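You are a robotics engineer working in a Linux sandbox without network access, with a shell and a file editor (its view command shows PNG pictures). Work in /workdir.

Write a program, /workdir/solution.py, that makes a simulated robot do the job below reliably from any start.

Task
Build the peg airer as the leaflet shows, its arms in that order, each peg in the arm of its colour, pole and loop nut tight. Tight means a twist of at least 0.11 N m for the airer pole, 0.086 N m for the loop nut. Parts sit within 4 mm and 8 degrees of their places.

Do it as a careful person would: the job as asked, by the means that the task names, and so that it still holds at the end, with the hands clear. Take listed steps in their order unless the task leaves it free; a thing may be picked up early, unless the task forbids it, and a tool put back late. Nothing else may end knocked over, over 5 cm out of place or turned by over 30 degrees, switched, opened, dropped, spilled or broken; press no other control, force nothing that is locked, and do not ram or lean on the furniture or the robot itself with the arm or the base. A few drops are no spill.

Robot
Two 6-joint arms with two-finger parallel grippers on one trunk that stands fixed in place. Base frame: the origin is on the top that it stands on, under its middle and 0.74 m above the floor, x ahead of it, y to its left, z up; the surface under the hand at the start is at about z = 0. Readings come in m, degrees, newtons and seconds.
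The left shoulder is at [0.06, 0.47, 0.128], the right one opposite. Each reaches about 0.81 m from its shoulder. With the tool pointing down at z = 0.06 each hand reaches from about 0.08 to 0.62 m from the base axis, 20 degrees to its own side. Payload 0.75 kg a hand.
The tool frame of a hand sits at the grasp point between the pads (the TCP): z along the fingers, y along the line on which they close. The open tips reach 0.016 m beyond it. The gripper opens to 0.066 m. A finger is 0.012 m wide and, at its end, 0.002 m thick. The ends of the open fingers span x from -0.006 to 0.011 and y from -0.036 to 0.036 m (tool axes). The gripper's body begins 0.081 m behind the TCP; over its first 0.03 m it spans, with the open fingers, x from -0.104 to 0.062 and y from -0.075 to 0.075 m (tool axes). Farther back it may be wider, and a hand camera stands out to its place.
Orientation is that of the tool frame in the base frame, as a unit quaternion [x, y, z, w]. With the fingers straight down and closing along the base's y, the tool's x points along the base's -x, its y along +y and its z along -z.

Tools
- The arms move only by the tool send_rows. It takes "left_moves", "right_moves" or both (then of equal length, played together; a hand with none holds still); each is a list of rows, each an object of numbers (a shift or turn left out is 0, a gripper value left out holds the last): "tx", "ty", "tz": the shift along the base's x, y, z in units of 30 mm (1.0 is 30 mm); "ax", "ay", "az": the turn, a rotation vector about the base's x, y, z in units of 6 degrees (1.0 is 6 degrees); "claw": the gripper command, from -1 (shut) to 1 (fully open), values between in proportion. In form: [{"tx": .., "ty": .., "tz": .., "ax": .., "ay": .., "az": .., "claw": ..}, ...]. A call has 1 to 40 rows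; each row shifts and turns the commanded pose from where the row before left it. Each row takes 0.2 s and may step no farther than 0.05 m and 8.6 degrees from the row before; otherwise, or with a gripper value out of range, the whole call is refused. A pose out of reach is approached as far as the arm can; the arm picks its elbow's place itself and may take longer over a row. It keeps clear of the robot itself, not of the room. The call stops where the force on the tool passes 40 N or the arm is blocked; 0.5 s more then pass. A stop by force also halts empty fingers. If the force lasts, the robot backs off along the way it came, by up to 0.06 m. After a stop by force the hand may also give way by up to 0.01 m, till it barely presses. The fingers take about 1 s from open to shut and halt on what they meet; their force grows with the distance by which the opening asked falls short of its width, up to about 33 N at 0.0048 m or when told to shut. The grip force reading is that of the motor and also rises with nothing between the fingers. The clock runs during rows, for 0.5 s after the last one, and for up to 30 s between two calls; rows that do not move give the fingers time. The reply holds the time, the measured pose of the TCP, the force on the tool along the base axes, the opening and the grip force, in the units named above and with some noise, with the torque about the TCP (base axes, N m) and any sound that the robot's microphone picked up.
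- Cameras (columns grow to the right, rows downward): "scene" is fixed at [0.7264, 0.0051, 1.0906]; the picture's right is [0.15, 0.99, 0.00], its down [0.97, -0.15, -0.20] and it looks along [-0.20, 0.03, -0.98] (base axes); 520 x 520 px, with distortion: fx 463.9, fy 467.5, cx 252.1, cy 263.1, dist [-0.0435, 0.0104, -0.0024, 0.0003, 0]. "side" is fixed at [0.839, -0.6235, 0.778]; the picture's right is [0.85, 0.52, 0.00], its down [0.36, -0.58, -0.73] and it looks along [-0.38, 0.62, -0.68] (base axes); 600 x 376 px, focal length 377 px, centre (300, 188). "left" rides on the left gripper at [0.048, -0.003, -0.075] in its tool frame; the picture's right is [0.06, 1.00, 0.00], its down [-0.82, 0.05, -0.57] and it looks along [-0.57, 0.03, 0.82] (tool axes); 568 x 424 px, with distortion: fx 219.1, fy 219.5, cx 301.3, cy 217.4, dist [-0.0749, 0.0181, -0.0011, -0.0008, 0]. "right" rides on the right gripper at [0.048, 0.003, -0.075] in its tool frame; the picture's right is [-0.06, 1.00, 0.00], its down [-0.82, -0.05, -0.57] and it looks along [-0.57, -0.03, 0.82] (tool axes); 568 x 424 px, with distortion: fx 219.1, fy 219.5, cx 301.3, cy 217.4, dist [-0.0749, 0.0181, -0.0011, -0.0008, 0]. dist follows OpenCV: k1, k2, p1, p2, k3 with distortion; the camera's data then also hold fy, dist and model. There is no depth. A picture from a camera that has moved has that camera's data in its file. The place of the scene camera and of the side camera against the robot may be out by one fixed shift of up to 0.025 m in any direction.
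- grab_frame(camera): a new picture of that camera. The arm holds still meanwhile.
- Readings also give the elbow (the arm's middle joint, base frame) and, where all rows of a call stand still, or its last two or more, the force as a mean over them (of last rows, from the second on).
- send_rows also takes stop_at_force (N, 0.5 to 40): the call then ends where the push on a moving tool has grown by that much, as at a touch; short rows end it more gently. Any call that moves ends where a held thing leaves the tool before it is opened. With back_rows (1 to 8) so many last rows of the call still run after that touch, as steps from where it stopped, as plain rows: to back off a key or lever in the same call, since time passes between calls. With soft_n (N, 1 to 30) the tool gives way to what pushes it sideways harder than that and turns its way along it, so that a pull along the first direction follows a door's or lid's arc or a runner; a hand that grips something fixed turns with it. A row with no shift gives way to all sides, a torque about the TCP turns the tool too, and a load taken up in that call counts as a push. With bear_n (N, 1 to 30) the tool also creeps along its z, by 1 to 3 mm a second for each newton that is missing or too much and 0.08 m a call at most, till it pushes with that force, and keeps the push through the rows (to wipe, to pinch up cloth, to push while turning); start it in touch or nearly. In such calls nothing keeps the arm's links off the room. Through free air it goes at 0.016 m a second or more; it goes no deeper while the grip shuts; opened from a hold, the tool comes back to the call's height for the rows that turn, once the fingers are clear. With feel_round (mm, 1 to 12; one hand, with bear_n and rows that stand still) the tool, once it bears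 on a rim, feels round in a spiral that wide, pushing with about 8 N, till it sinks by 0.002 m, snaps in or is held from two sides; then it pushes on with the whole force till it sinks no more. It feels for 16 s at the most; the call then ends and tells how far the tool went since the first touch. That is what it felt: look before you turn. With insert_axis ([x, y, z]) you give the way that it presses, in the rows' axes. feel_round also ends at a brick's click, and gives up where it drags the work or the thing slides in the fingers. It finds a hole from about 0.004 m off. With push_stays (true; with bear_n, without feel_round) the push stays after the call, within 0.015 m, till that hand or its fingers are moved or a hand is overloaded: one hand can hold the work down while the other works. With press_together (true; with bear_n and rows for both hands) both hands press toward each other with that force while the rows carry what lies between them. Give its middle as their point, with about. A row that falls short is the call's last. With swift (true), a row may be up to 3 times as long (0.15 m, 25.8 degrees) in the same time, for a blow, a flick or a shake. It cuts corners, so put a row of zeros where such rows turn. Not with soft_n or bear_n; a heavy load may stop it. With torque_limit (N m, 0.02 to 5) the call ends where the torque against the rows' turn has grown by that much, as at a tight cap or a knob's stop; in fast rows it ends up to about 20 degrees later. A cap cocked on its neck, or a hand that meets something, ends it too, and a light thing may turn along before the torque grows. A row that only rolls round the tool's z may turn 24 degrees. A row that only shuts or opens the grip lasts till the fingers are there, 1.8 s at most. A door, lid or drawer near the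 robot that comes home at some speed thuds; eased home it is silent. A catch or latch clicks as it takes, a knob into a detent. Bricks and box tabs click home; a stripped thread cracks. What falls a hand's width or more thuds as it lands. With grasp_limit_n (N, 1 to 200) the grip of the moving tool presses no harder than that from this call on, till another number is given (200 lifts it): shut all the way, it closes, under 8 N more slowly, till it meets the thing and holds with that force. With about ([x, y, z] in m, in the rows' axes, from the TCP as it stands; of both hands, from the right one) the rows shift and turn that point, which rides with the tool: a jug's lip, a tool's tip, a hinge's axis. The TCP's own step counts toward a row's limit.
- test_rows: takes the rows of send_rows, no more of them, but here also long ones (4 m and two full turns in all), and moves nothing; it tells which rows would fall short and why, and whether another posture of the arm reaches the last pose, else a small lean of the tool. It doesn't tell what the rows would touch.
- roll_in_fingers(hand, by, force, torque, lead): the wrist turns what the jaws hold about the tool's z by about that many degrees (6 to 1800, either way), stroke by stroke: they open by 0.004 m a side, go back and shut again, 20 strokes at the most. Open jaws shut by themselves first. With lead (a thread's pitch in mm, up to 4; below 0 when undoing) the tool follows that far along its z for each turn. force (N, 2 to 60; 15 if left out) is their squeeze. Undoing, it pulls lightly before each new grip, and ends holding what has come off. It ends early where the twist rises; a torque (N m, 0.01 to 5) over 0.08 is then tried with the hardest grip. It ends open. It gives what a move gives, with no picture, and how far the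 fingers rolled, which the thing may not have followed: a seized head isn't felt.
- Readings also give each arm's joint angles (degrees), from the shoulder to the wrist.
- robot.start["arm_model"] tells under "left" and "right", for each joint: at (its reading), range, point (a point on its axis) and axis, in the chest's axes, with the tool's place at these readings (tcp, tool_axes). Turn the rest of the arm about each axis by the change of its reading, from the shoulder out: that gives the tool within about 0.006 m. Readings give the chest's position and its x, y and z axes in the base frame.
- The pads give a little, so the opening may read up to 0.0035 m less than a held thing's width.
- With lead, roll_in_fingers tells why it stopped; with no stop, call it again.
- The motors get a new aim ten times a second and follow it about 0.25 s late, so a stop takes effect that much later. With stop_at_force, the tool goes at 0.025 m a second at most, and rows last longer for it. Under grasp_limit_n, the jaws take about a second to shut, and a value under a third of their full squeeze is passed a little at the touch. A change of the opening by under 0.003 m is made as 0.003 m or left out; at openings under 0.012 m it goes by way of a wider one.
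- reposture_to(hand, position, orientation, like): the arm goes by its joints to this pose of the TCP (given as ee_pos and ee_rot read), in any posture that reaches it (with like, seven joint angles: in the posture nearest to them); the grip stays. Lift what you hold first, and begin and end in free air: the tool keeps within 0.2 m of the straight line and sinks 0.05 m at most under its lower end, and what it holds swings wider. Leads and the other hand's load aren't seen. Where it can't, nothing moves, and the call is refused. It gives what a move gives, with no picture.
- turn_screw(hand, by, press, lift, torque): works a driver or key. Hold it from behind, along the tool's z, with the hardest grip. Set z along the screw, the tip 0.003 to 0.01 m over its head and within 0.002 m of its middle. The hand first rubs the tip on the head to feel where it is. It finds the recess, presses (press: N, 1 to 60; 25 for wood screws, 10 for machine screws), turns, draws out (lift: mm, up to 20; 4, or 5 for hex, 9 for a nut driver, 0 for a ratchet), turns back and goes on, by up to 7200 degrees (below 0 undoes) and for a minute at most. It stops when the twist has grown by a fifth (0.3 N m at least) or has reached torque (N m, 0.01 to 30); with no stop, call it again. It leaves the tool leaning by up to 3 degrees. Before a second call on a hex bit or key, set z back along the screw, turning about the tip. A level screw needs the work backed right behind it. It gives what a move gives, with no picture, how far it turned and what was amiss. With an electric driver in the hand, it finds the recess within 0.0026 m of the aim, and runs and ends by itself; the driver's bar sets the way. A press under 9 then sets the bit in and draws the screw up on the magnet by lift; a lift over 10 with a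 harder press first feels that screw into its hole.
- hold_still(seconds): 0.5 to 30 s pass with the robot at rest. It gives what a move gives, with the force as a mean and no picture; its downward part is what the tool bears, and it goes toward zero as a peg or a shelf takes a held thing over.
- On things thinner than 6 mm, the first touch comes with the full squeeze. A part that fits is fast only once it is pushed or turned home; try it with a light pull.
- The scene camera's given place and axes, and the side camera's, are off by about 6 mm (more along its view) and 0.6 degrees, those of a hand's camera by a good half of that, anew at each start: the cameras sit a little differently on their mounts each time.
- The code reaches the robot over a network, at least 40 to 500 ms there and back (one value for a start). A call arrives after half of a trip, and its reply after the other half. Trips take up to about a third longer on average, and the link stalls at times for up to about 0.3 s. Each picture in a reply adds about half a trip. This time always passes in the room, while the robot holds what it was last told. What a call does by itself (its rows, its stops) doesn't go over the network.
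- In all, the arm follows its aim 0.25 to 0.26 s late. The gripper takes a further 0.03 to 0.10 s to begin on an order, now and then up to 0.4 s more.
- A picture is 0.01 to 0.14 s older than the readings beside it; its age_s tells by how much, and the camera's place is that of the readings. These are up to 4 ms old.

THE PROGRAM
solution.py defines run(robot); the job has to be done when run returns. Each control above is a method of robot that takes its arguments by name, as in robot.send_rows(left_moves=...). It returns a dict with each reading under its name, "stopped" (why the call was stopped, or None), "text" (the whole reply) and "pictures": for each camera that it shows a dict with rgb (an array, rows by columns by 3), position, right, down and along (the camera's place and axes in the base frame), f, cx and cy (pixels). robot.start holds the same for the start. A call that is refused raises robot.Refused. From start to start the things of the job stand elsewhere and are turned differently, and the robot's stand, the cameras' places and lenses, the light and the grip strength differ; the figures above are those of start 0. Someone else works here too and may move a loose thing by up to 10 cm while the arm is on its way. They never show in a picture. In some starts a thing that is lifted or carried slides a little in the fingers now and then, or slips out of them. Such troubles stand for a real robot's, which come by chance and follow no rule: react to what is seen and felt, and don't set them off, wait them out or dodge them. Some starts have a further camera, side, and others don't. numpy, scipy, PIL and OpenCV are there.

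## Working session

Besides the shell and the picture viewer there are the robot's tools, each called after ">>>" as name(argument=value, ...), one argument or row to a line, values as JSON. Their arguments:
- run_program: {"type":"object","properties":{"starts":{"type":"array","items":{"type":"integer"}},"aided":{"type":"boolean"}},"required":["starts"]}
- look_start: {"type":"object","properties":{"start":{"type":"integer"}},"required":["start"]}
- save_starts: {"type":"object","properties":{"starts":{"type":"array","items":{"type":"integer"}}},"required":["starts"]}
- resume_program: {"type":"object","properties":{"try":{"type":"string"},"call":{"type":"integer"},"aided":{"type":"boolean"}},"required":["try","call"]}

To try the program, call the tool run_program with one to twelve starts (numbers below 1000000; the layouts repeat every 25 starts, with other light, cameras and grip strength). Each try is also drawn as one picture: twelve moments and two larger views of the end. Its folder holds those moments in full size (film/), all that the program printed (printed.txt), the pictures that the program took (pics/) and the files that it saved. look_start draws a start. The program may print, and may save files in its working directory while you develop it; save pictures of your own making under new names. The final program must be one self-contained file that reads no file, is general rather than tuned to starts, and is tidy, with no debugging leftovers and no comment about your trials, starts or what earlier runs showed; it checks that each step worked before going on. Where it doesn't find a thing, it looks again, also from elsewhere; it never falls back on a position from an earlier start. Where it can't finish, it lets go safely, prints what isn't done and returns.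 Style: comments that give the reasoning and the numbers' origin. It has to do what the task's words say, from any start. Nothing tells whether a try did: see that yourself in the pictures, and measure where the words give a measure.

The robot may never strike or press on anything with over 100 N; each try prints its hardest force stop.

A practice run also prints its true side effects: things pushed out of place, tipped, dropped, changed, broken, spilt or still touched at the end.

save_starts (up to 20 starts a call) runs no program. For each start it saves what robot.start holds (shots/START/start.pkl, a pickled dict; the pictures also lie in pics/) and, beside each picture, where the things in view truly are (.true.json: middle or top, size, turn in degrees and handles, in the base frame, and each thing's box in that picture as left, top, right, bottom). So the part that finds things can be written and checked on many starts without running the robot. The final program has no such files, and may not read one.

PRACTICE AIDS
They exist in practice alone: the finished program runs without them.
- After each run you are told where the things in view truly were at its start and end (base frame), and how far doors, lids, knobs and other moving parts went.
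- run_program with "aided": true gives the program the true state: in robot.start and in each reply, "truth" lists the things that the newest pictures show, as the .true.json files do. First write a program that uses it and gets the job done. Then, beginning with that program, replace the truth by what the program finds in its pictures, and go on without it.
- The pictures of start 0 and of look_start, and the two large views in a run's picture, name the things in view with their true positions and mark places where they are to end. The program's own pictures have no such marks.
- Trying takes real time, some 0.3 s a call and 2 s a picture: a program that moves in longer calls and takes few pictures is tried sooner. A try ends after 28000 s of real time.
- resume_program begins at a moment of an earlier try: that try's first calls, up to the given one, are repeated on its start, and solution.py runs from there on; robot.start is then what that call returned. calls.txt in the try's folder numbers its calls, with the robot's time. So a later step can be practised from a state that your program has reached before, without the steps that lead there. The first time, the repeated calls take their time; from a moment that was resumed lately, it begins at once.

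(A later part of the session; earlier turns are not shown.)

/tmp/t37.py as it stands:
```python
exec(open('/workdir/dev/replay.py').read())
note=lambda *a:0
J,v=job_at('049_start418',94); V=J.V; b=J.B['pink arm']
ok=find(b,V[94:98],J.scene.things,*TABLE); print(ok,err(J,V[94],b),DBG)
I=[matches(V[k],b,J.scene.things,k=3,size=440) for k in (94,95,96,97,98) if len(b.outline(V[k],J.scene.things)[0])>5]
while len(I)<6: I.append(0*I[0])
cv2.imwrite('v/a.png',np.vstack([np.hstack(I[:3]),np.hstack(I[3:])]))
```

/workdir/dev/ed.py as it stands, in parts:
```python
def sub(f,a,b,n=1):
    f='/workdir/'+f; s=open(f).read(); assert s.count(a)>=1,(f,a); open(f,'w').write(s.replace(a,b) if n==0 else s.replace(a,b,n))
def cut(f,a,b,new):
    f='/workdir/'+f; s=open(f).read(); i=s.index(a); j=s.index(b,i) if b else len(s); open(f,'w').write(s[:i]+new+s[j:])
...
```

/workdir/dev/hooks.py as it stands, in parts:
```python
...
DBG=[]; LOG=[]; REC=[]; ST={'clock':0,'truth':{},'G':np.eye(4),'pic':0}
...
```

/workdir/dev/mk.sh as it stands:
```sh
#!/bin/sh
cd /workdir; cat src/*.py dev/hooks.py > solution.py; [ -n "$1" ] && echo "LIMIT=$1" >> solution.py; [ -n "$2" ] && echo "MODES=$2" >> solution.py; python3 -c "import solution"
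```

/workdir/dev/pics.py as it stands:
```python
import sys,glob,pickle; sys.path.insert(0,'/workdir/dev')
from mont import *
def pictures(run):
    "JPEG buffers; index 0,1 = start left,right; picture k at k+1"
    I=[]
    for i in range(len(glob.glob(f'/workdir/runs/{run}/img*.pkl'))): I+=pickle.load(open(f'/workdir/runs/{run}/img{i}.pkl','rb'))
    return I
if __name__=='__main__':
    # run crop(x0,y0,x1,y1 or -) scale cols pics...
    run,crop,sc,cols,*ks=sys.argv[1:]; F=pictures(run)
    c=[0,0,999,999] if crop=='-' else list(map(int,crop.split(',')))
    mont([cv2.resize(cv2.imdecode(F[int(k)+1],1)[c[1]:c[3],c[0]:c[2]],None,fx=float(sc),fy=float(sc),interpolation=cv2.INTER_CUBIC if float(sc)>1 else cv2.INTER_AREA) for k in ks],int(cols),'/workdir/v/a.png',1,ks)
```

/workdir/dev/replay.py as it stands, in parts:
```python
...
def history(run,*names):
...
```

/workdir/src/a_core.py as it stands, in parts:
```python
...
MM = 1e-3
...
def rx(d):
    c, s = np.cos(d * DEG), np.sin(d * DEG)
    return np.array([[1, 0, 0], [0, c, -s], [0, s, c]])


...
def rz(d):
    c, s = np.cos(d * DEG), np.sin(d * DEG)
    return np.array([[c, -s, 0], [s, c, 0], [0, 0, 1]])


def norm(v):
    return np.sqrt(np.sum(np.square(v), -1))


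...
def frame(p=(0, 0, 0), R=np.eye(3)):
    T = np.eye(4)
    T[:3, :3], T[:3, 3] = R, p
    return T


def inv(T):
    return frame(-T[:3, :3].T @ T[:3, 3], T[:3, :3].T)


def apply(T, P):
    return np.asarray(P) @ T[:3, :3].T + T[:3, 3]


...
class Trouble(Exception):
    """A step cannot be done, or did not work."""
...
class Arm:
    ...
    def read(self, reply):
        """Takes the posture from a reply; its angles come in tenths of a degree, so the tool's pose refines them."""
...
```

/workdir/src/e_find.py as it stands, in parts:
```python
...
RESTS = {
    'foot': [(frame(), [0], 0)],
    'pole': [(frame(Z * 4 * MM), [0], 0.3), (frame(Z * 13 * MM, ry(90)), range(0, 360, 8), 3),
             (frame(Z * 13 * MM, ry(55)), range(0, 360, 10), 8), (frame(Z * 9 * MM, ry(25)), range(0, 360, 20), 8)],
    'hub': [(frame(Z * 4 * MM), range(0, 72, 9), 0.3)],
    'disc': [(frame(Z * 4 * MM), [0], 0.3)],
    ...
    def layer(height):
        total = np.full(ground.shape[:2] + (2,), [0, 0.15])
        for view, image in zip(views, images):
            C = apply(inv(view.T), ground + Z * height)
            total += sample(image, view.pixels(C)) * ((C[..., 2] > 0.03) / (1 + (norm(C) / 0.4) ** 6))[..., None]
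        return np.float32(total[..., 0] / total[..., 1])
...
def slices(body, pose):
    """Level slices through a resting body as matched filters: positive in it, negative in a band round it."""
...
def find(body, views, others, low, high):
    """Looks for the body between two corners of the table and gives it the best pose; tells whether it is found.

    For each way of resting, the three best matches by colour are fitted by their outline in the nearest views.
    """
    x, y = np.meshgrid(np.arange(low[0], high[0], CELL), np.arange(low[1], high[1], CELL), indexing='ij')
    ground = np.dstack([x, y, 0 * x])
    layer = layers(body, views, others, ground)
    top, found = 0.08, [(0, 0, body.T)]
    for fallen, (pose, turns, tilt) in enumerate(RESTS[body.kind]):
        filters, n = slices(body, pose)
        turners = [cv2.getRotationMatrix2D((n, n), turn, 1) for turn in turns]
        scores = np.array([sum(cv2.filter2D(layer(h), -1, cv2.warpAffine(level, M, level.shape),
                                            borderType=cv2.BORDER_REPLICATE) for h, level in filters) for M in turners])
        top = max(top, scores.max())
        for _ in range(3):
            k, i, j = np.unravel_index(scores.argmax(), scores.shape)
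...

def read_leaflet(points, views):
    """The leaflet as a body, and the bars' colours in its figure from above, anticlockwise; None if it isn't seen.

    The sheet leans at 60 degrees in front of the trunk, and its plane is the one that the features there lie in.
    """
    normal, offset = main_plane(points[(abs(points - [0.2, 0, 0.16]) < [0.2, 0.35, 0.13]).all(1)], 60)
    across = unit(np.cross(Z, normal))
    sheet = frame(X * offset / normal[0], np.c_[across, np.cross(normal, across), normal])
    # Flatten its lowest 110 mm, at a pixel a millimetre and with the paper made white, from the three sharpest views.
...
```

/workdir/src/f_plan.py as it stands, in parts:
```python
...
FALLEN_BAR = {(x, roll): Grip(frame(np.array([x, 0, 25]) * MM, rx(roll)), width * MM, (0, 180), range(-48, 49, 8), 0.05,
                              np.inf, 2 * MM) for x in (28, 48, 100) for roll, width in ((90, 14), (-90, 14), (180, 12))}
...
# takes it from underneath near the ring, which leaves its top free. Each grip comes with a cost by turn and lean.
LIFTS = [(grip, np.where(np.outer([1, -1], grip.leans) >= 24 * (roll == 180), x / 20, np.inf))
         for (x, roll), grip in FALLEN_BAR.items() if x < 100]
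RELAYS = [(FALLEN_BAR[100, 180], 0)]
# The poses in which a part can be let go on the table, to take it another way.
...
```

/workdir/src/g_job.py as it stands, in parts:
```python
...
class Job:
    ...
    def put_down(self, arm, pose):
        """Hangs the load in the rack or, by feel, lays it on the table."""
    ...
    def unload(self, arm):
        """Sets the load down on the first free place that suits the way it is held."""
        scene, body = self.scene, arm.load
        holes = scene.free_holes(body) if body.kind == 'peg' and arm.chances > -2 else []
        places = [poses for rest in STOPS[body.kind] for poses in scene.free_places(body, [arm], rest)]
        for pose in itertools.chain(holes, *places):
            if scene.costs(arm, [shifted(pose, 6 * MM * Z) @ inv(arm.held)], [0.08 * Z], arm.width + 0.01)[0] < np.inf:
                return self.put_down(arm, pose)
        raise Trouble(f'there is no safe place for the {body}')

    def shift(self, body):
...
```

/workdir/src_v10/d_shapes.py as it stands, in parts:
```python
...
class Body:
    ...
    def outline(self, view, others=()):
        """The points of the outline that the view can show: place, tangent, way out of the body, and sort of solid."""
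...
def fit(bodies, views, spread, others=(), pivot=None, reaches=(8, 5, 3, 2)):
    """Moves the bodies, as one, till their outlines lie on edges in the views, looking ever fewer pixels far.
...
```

View /workdir/v/a.png

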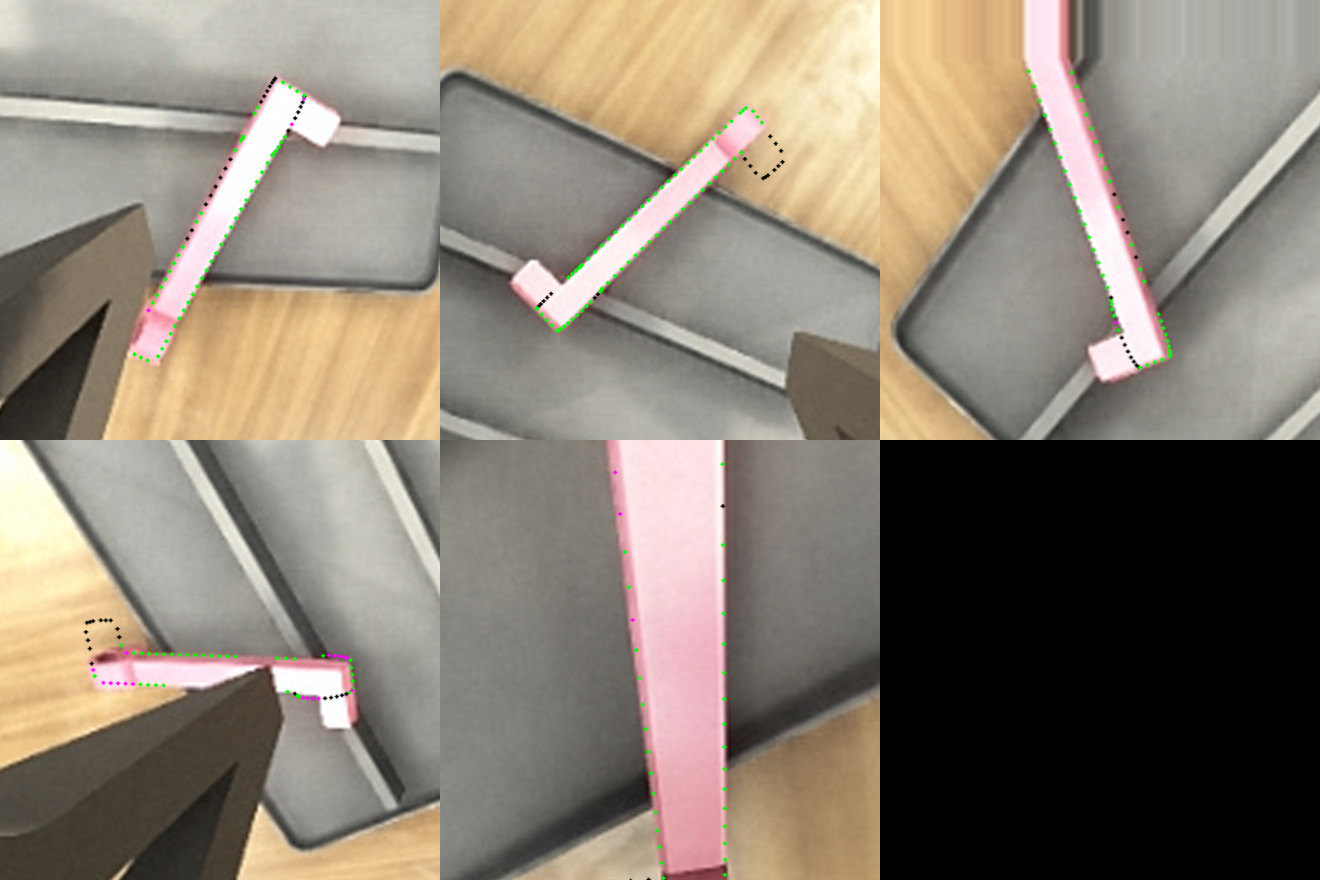

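```bash
cd /workdir && cp -r src src_v11 && python3 - <<'E'
exec(open('/workdir/dev/ed.py').read())
cut(E,"    top, found = 0.08, [(0, 0, body.T)]","def read_leaflet",'''    top, found = 0.08, [(0, 0, 0, body.T)]

    def try_out(pose, tilt, score):
        body.T = pose
        near = sorted((view for view in views if len(body.outline(view, others)[0]) > 12),
                      key=lambda view: norm(view.T[:3, 3] - pose[:3, 3]))[:7]
        support, _ = fit([body], near, (8, 8, 3 if tilt else 0, tilt, tilt, 8), others)
        if tilt > 1:
            support, _ = fit([body], near, (8,) * 6, others, frame(apply(body.T, body.points.mean(0))))
        sunk = apply(body.T, body.points)[:, 2].min() < -5 * MM
        # Glare and labels are white, too, so white parts need the best outline, above all where they may tilt.
        needed = 0.6 + 0.1 * (tilt > 1) if body.colour == 'white' else 0.35 if score > 0.4 else 0.5
        if not sunk and support > needed:
            found.append((support + 0.6 * score - 0.1 * bool(fallen), support, score, body.T))
        DBG.append((round(float(score), 2), round(float(support), 2)))

    for fallen, (pose, turns, tilt) in enumerate(RESTS[body.kind]):
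        filters, n = slices(body, pose)
        turners = [cv2.getRotationMatrix2D((n, n), turn, 1) for turn in turns]
        scores = np.array([sum(cv2.filter2D(layer(h), -1, cv2.warpAffine(level, M, level.shape),
                                            borderType=cv2.BORDER_REPLICATE) for h, level in filters) for M in turners])
        top = max(top, scores.max())
        for _ in range(3):
            k, i, j = np.unravel_index(scores.argmax(), scores.shape)
            if scores[k, i, j] >= 0.6 * top:
                try_out(frame(ground[i, j], rz(turns[k])) @ pose, tilt, scores[k, i, j])
                scores[:, norm(ground - ground[i, j]) < 0.02] = -1
        _, support, score, best = max(found, key=first)
        if support > 0.78 and not fallen:
            break
    if support and fallen and body.kind == 'arm':
        # By its colour alone a bar is much the same on its other sides, and end for end.
        middle = frame(np.array([68, 0, 25]) * MM)
        for flip, roll in itertools.product((0, 180), range(0, 360, 90)):
            try_out(best @ middle @ frame(R=rz(flip) @ rx(roll)) @ inv(middle), 4, score)
    _, support, _, body.T = max(found, key=first)
    return support > 0


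''')
E
python3 /tmp/t37.py; cat /tmp/t32.py; cat /tmp/t31.py
```

```text
True ([0.3, 0.1, -2.0], 91, 87) [(0.42, 0.23), (0.41, 0.38), (0.38, 0.37), (0.41, 0.53), (0.41, 0.56), (0.4, 0.56), (0.51, 0.68), (0.48, 0.43), (0.48, 0.36), (0.49, 0.69), (0.47, 0.42), (0.47, 0.59), (0.45, 0.49), (0.45, 0.53), (0.41, 0.53), (0.51, 0.7), (0.51, 0.51), (0.51, 0.68), (0.51, 0.54), (0.51, 0.72), (0.51, 0.55), (0.51, 0.89), (0.51, 0.56)]
exec(open('/workdir/dev/replay.py').read())
if sys.argv[1]=='old':
    for _f in sorted(glob.glob('src_v9/*.py')): exec(compile(open(_f).read(),_f,'exec'))
note=lambda *a:0
def one(run):
    V=views_of(run); S=snaps(run); G=S[-1]['G']
    k0=int([l for l in open(f'runs/{run}/log.txt') if 'SCATTERED' in l][0].split()[2][1:])
    W=V[k0+1:]; T={}; [T.update(v.truth) for v in W]
    things=[Body(*t) for t in S[-1]['things']]; out=[]
    for b in things:
        if b.colour!='white': continue
        t=next((t for n,t in T.items() if n.endswith(b.kind)),None)
        for name,views in (('all',W),('left4',[v for v in W if v.arm.name=='left'][::3]),('right4',[v for v in W if v.arm.name=='right'][::3])):
            DBG.clear(); T0=b.T; ok=find(b,views,[x for x in things if x.colour!='white' or x is b],*TABLE)
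            out.append(f"{b.kind} {name} {ok} {None if not t or not ok else ((apply(G@b.T,MID[b.kind])-t['centre'])/MM).round(0)} tilt {t and t['tilt']} {[d[1] for d in DBG]}"); b.T=T0
    return run+'\n  '+'\n  '.join(out)
for o in pmap(one,['039_start104','039_start105','039_start112','039_start115']): print(o)
exec(open('/workdir/dev/replay.py').read())
note=lambda *a:0
K=float(sys.argv[1]); BL=float(sys.argv[2])
def one(run):
    V=views_of(run)[1:25]; S=snaps(run)
    if len(S)<26: return run,'short'
    old={f'{c} {k}':T for k,c,T in S[24]['things']}
    if K!=1 or BL:
        for v in V: relight(v,K,blur=BL)
    f=pickle.load(open(f'runs/{run}/rec.pkl','rb'))[0]
    class R: start=f
    J=Job(R); things=J.scene.things=[Body('leaflet','paper',old['paper leaflet'])]
    left,right=[[v for v in V if v.arm.name==n] for n in ('left','right')]; out=[]; sup=[]
    for bodies,pictures,low,high in (([J.foot],V,(0.25,-0.25),(0.7,0.25)),([J.trays[1],*J.bars],right,(0.25,-0.65),(0.78,0)),([J.trays[0],J.hub,J.pole,J.nut,J.disc,*J.pegs],left,(0.22,0),(0.78,0.62))):
        for b in bodies:
            DBG.clear(); ok=find(b,pictures,things,low,high)
            if b.colour=='white': sup.append(list(map(lambda x:x[1],DBG)))
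            if not ok:
                out.append((str(b),'lost',list(DBG)[:3])); 
                if str(b) not in old: continue
                b.T=old[str(b)]
            J.hang(b); things.append(b)
            if str(b) in old:
                d=norm((b.T-old[str(b)])[:3,3])/MM; a=wrap(bearing(b.T[:3,0])-bearing(old[str(b)][:3,0]),{'hub':72,'nut':180}.get(b.kind,360))
                if d>2.5 or (abs(a)>5 and b.kind in('hub','nut','arm')): out.append((str(b),round(d,1),round(a)))
    return run,sup,out
R=[r for r in full_runs() if r[:3] in sys.argv[3:]]
for o in pmap(one,R): print(*o)
```

```bash
cd /workdir && python3 - <<'E'
exec(open('/workdir/dev/ed.py').read())
cut(F,"LIFTS = [(grip","RELAYS =","""LIFTS = [(FALLEN_BAR[x, roll], np.where(np.outer([1, -1], FALLEN_BAR[x, roll].leans) >= least, x / 20, np.inf))
         for x, roll, least in ((28, 90, 0), (28, -90, 0), (28, 180, 24), (48, 90, 8), (48, -90, 8), (48, 180, 32))]
""")
sub(G,"""                return self.put_down(arm, pose)
        raise Trouble(f'there is no safe place""","""                return self.put_down(arm, pose)
        arm.chances = 1
        raise Trouble(f'there is no safe place""")
E
awk '$1>=1170' runs/049_start109/log.txt | cut -c1-150 | tail -8; python3 - <<'E'
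exec(open('/workdir/dev/replay.py').read())
history('049_start109','pink airer arm')
E
grep -h -c "left the fingers\|slid down\|has swung" runs/04[3-8]_*/log.txt | sort | uniq -c; grep -h "left the fingers\|slid down\|has swung" runs/04[3-8]_*/log.txt | awk '{print $7,$8}' | sort | uniq -c
```

```text
1274 c627 p106 refit yellow arm 0.88  35 [-0.6 0.2 -1.4 -1.3 1.4 -1.6] | err [0.7, 0.7, -0.8] tilt 2/3
1274 c627 p106 refit green arm 0.9  54 [ 0.3 0.2 -0. -1.7 -0.8 -0.9] | err [0.1, 0.7, -0.4] tilt 2/3
1274 c627 p106 refit blue arm 0.67 [44, 32, 30] 89 [ 0. 0.4 0.4 0.1 -1.3 -0.4] | err [-0.3, -0.6, -0.2] tilt 1/2
1274 c627 p106 mount pink arm
1274 c627 p106 direct pink arm 4.77 -34 (0.008, False) 0 False
1279 c629 p107 refit pink arm 0.32  103 [-0.41 -0.73 -0.04 -0.02 -0. 0.12] | err [-9.1, -0.4, -6.3] tilt 0/90
1279 c629 p107 SEARCH pink arm
1303 c637 p110 Traceback (most recent call last): File "solution.py", line 2434, in run try: plain_run(rec) ~~~~~~~~~^^^^^ File "solution.py", line 23
p None 1 c 6 pink airer arm [0.5, -0.291, 0.022] 89.0 0
p 62 63 c 381 pink airer arm [0.499, -0.291, 0.03] 91.0 90
     28 0
      6 1
      2 2
      5 arm left
      1 foot left
      1 hub left
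      1 peg has
      1 peg slid
      1 pole left
```

```bash
cd /workdir && (python3 dev/dry.py 108 120; python3 dev/drydrop.py pole 1 6; python3 dev/drydrop.py peg 1 6; python3 dev/drydrop.py nut 1 4; python3 dev/drydrop.py arm 1234 12 50) 2>&1 | cut -c1-140
```

```text
The white pole is screwed down with 0.30 N m.
The white nut is screwed down with 0.30 N m.
The white pole is screwed down with 0.30 N m.
The white nut is screwed down with 0.30 N m.
108 t31 OK via 0 ['press blue peg red peg [4.58 4.47 4.54  inf] [35, 45]', 'press pink peg yellow peg [ inf 2.99  inf 5.64] [25, 25]', 'pres
120 t47 OK via 1 ['press red peg green peg [3.77 4.17 3.71  inf] [45, 25]', 'press pink peg yellow peg [ inf 2.99  inf 3.25] [25, 25]', 'pre
0 121 white pole r1 at [462. 319.] h0.004 d0.43 t2 OK ['direct  55.17 70 (0.005, True) 0 False']
1 111 white pole r1 at [505. 348.] h0.004 d0.46 t2 OK ['direct  53.51 -70 (0.008, False) 0 False']
2 120 white pole r1 at [519. 331.] h0.004 d0.48 t2 OK ['direct  55.33 -70 (0.008, False) 0 False']
3 120 white pole r1 at [468. 253.] h0.004 d0.46 t217 FAIL the white pole cannot be picked up ['via white hub [520. 320.   4.] 1.0 5.54 0 0.0
4 117 white pole r1 at [497. 222.] h0 d0.50 t73 OK ['via  [378. 486.  11.] 0.0 24.79 -90 0.02 0 False', 'direct  19.55 -40 (0.008, False) 0 
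5 116 white pole r1 at [489. 367.] h0.004 d0.44 t2 OK ['direct  84.94 90 (0.008, False) 0 False']
0 121 green peg r1 at [305. 520.] h0 d0.25 t3 OK ['direct  5.71 80 (0.008, False) 0 False']
1 111 blue peg r1 at [538. 479.] h0 d0.48 t3 OK ['direct  5.57 48 (0.008, False) 1 False']
2 120 red peg r1 at [236. 464.] h0 d0.18 t62 OK ['via  [520. 222.  11.] 0.09 14.64 -32 0.03 0 False', 'direct  6.05 48 (0.008, False) 1 Fals
3 120 red peg r1 at [310. 376.] h0 d0.27 t27 OK ['via  [520. 222.  11.] 0.09 10.13 88 0.03 0.0 False', 'direct  6.05 48 (0.008, False) 1 Fal
4 117 pink peg r1 at [476. 184.] h0 d0.50 t6 FAIL the pink peg cannot be picked up []
5 116 red peg r1 at [336. 234.] h0 d0.36 t124 OK ['via blue peg [405. 277.  10.] 1.0 11.38 16 0.03 0 False', 'via  [427. 399.  11.] 0.09 19.
0 121 white nut r1 at [546. 307.] h0.004 d0.51 t3 OK ['direct  17.88 -64 (0.008, False) 0 False']
1 111 white nut r1 at [516. 394.] h0.004 d0.46 t3 OK ['direct  21.74 -72 (0.008, False) 0 False']
2 120 white nut r1 at [425. 316.] h0.004 d0.40 t92 OK ['via  [509. 359.  18.] -0.17 23.4 -128 0.03 0 False', 'direct  28.41 80 (0.004, False
3 120 white nut r1 at [500. 227.] h0.004 d0.50 t3 OK ['direct  12.49 -48 (0.008, False) 0 False']
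50 119 blue arm r3 at [ 358. -133.] h0 d0.45 t12 OK ['via  [ 348. -290.    6.] 0.0 8.09 -16 0.01 0.0 False', 'direct  4.22 0 (0.008, False) 
51 108 pink arm r4 at [ 522. -322.] h0.024 d0.48 t6 OK ['direct  2.4 -24 (0.008, False) inf False', 'meet right 2.29 [48.  9. 75.  1. 39. 86
52 124 blue arm r1 at [ 406. -273.] h0.024 d0.40 t1 OK ['direct  3.03 -26 (0.008, False) 0 False']
53 118 red arm r2 at [ 573. -175.] h0.004 d0.59 t12 OK ['via  [ 320. -326.    6.] 0.0 9.03 32 0.01 0.0 False', 'direct  4.92 0 (0.008, False
54 107 yellow arm r3 at [ 415. -212.] h0.004 d0.44 t13 OK ['via blue arm [505. -80.   1.] 0.99 9.13 -26 0.01 0 False', 'direct  3.51 0 (0.00
55 124 pink arm r4 at [ 549. -376.] h0.024 d0.50 t7 OK ['direct  3.67 32 (0.008, False) inf False', 'meet right 2.35 [ 71.  12.  87. -77.  6
56 108 blue arm r1 at [ 439. -159.] h0.024 d0.49 t1 OK ['direct  3.67 -34 (0.008, False) 0 False']
57 25 blue arm r2 at [ 395. -324.] h0.024 d0.37 t8 OK ['direct  2.85 0 (0.008, False) inf False', 'meet right 1.35 [  61.    9.   82.  -22. 
58 112 yellow arm r3 at [ 399. -310.] h0.004 d0.37 t14 OK ['via blue arm [ 320. -111.    1.] 0.99 8.34 -26 0.01 0 False', 'direct  3.99 0 (0
59 119 green arm r4 at [ 533. -305.] h0.024 d0.50 t6 OK ['direct  2.46 24 (0.008, False) inf False', 'meet right 2.6 [ 49.   7.  78.   3.  4
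60 103 yellow arm r1 at [ 384. -442.] h0.004 d0.33 t1 OK ['direct  4.45 -22 (0.008, False) 0 False']
61 109 yellow arm r2 at [ 411. -194.] h0.004 d0.45 t7 OK ['direct  3.32 0 (0.008, False) inf False', 'meet right 1.9 [ 48.   8.  83.  23.  4
```

```bash
cd /workdir && sh dev/mk.sh 3200; df -h /workdir | tail -1
```

```text
/dev/vda        252G  7.3G   74G   9% /
```

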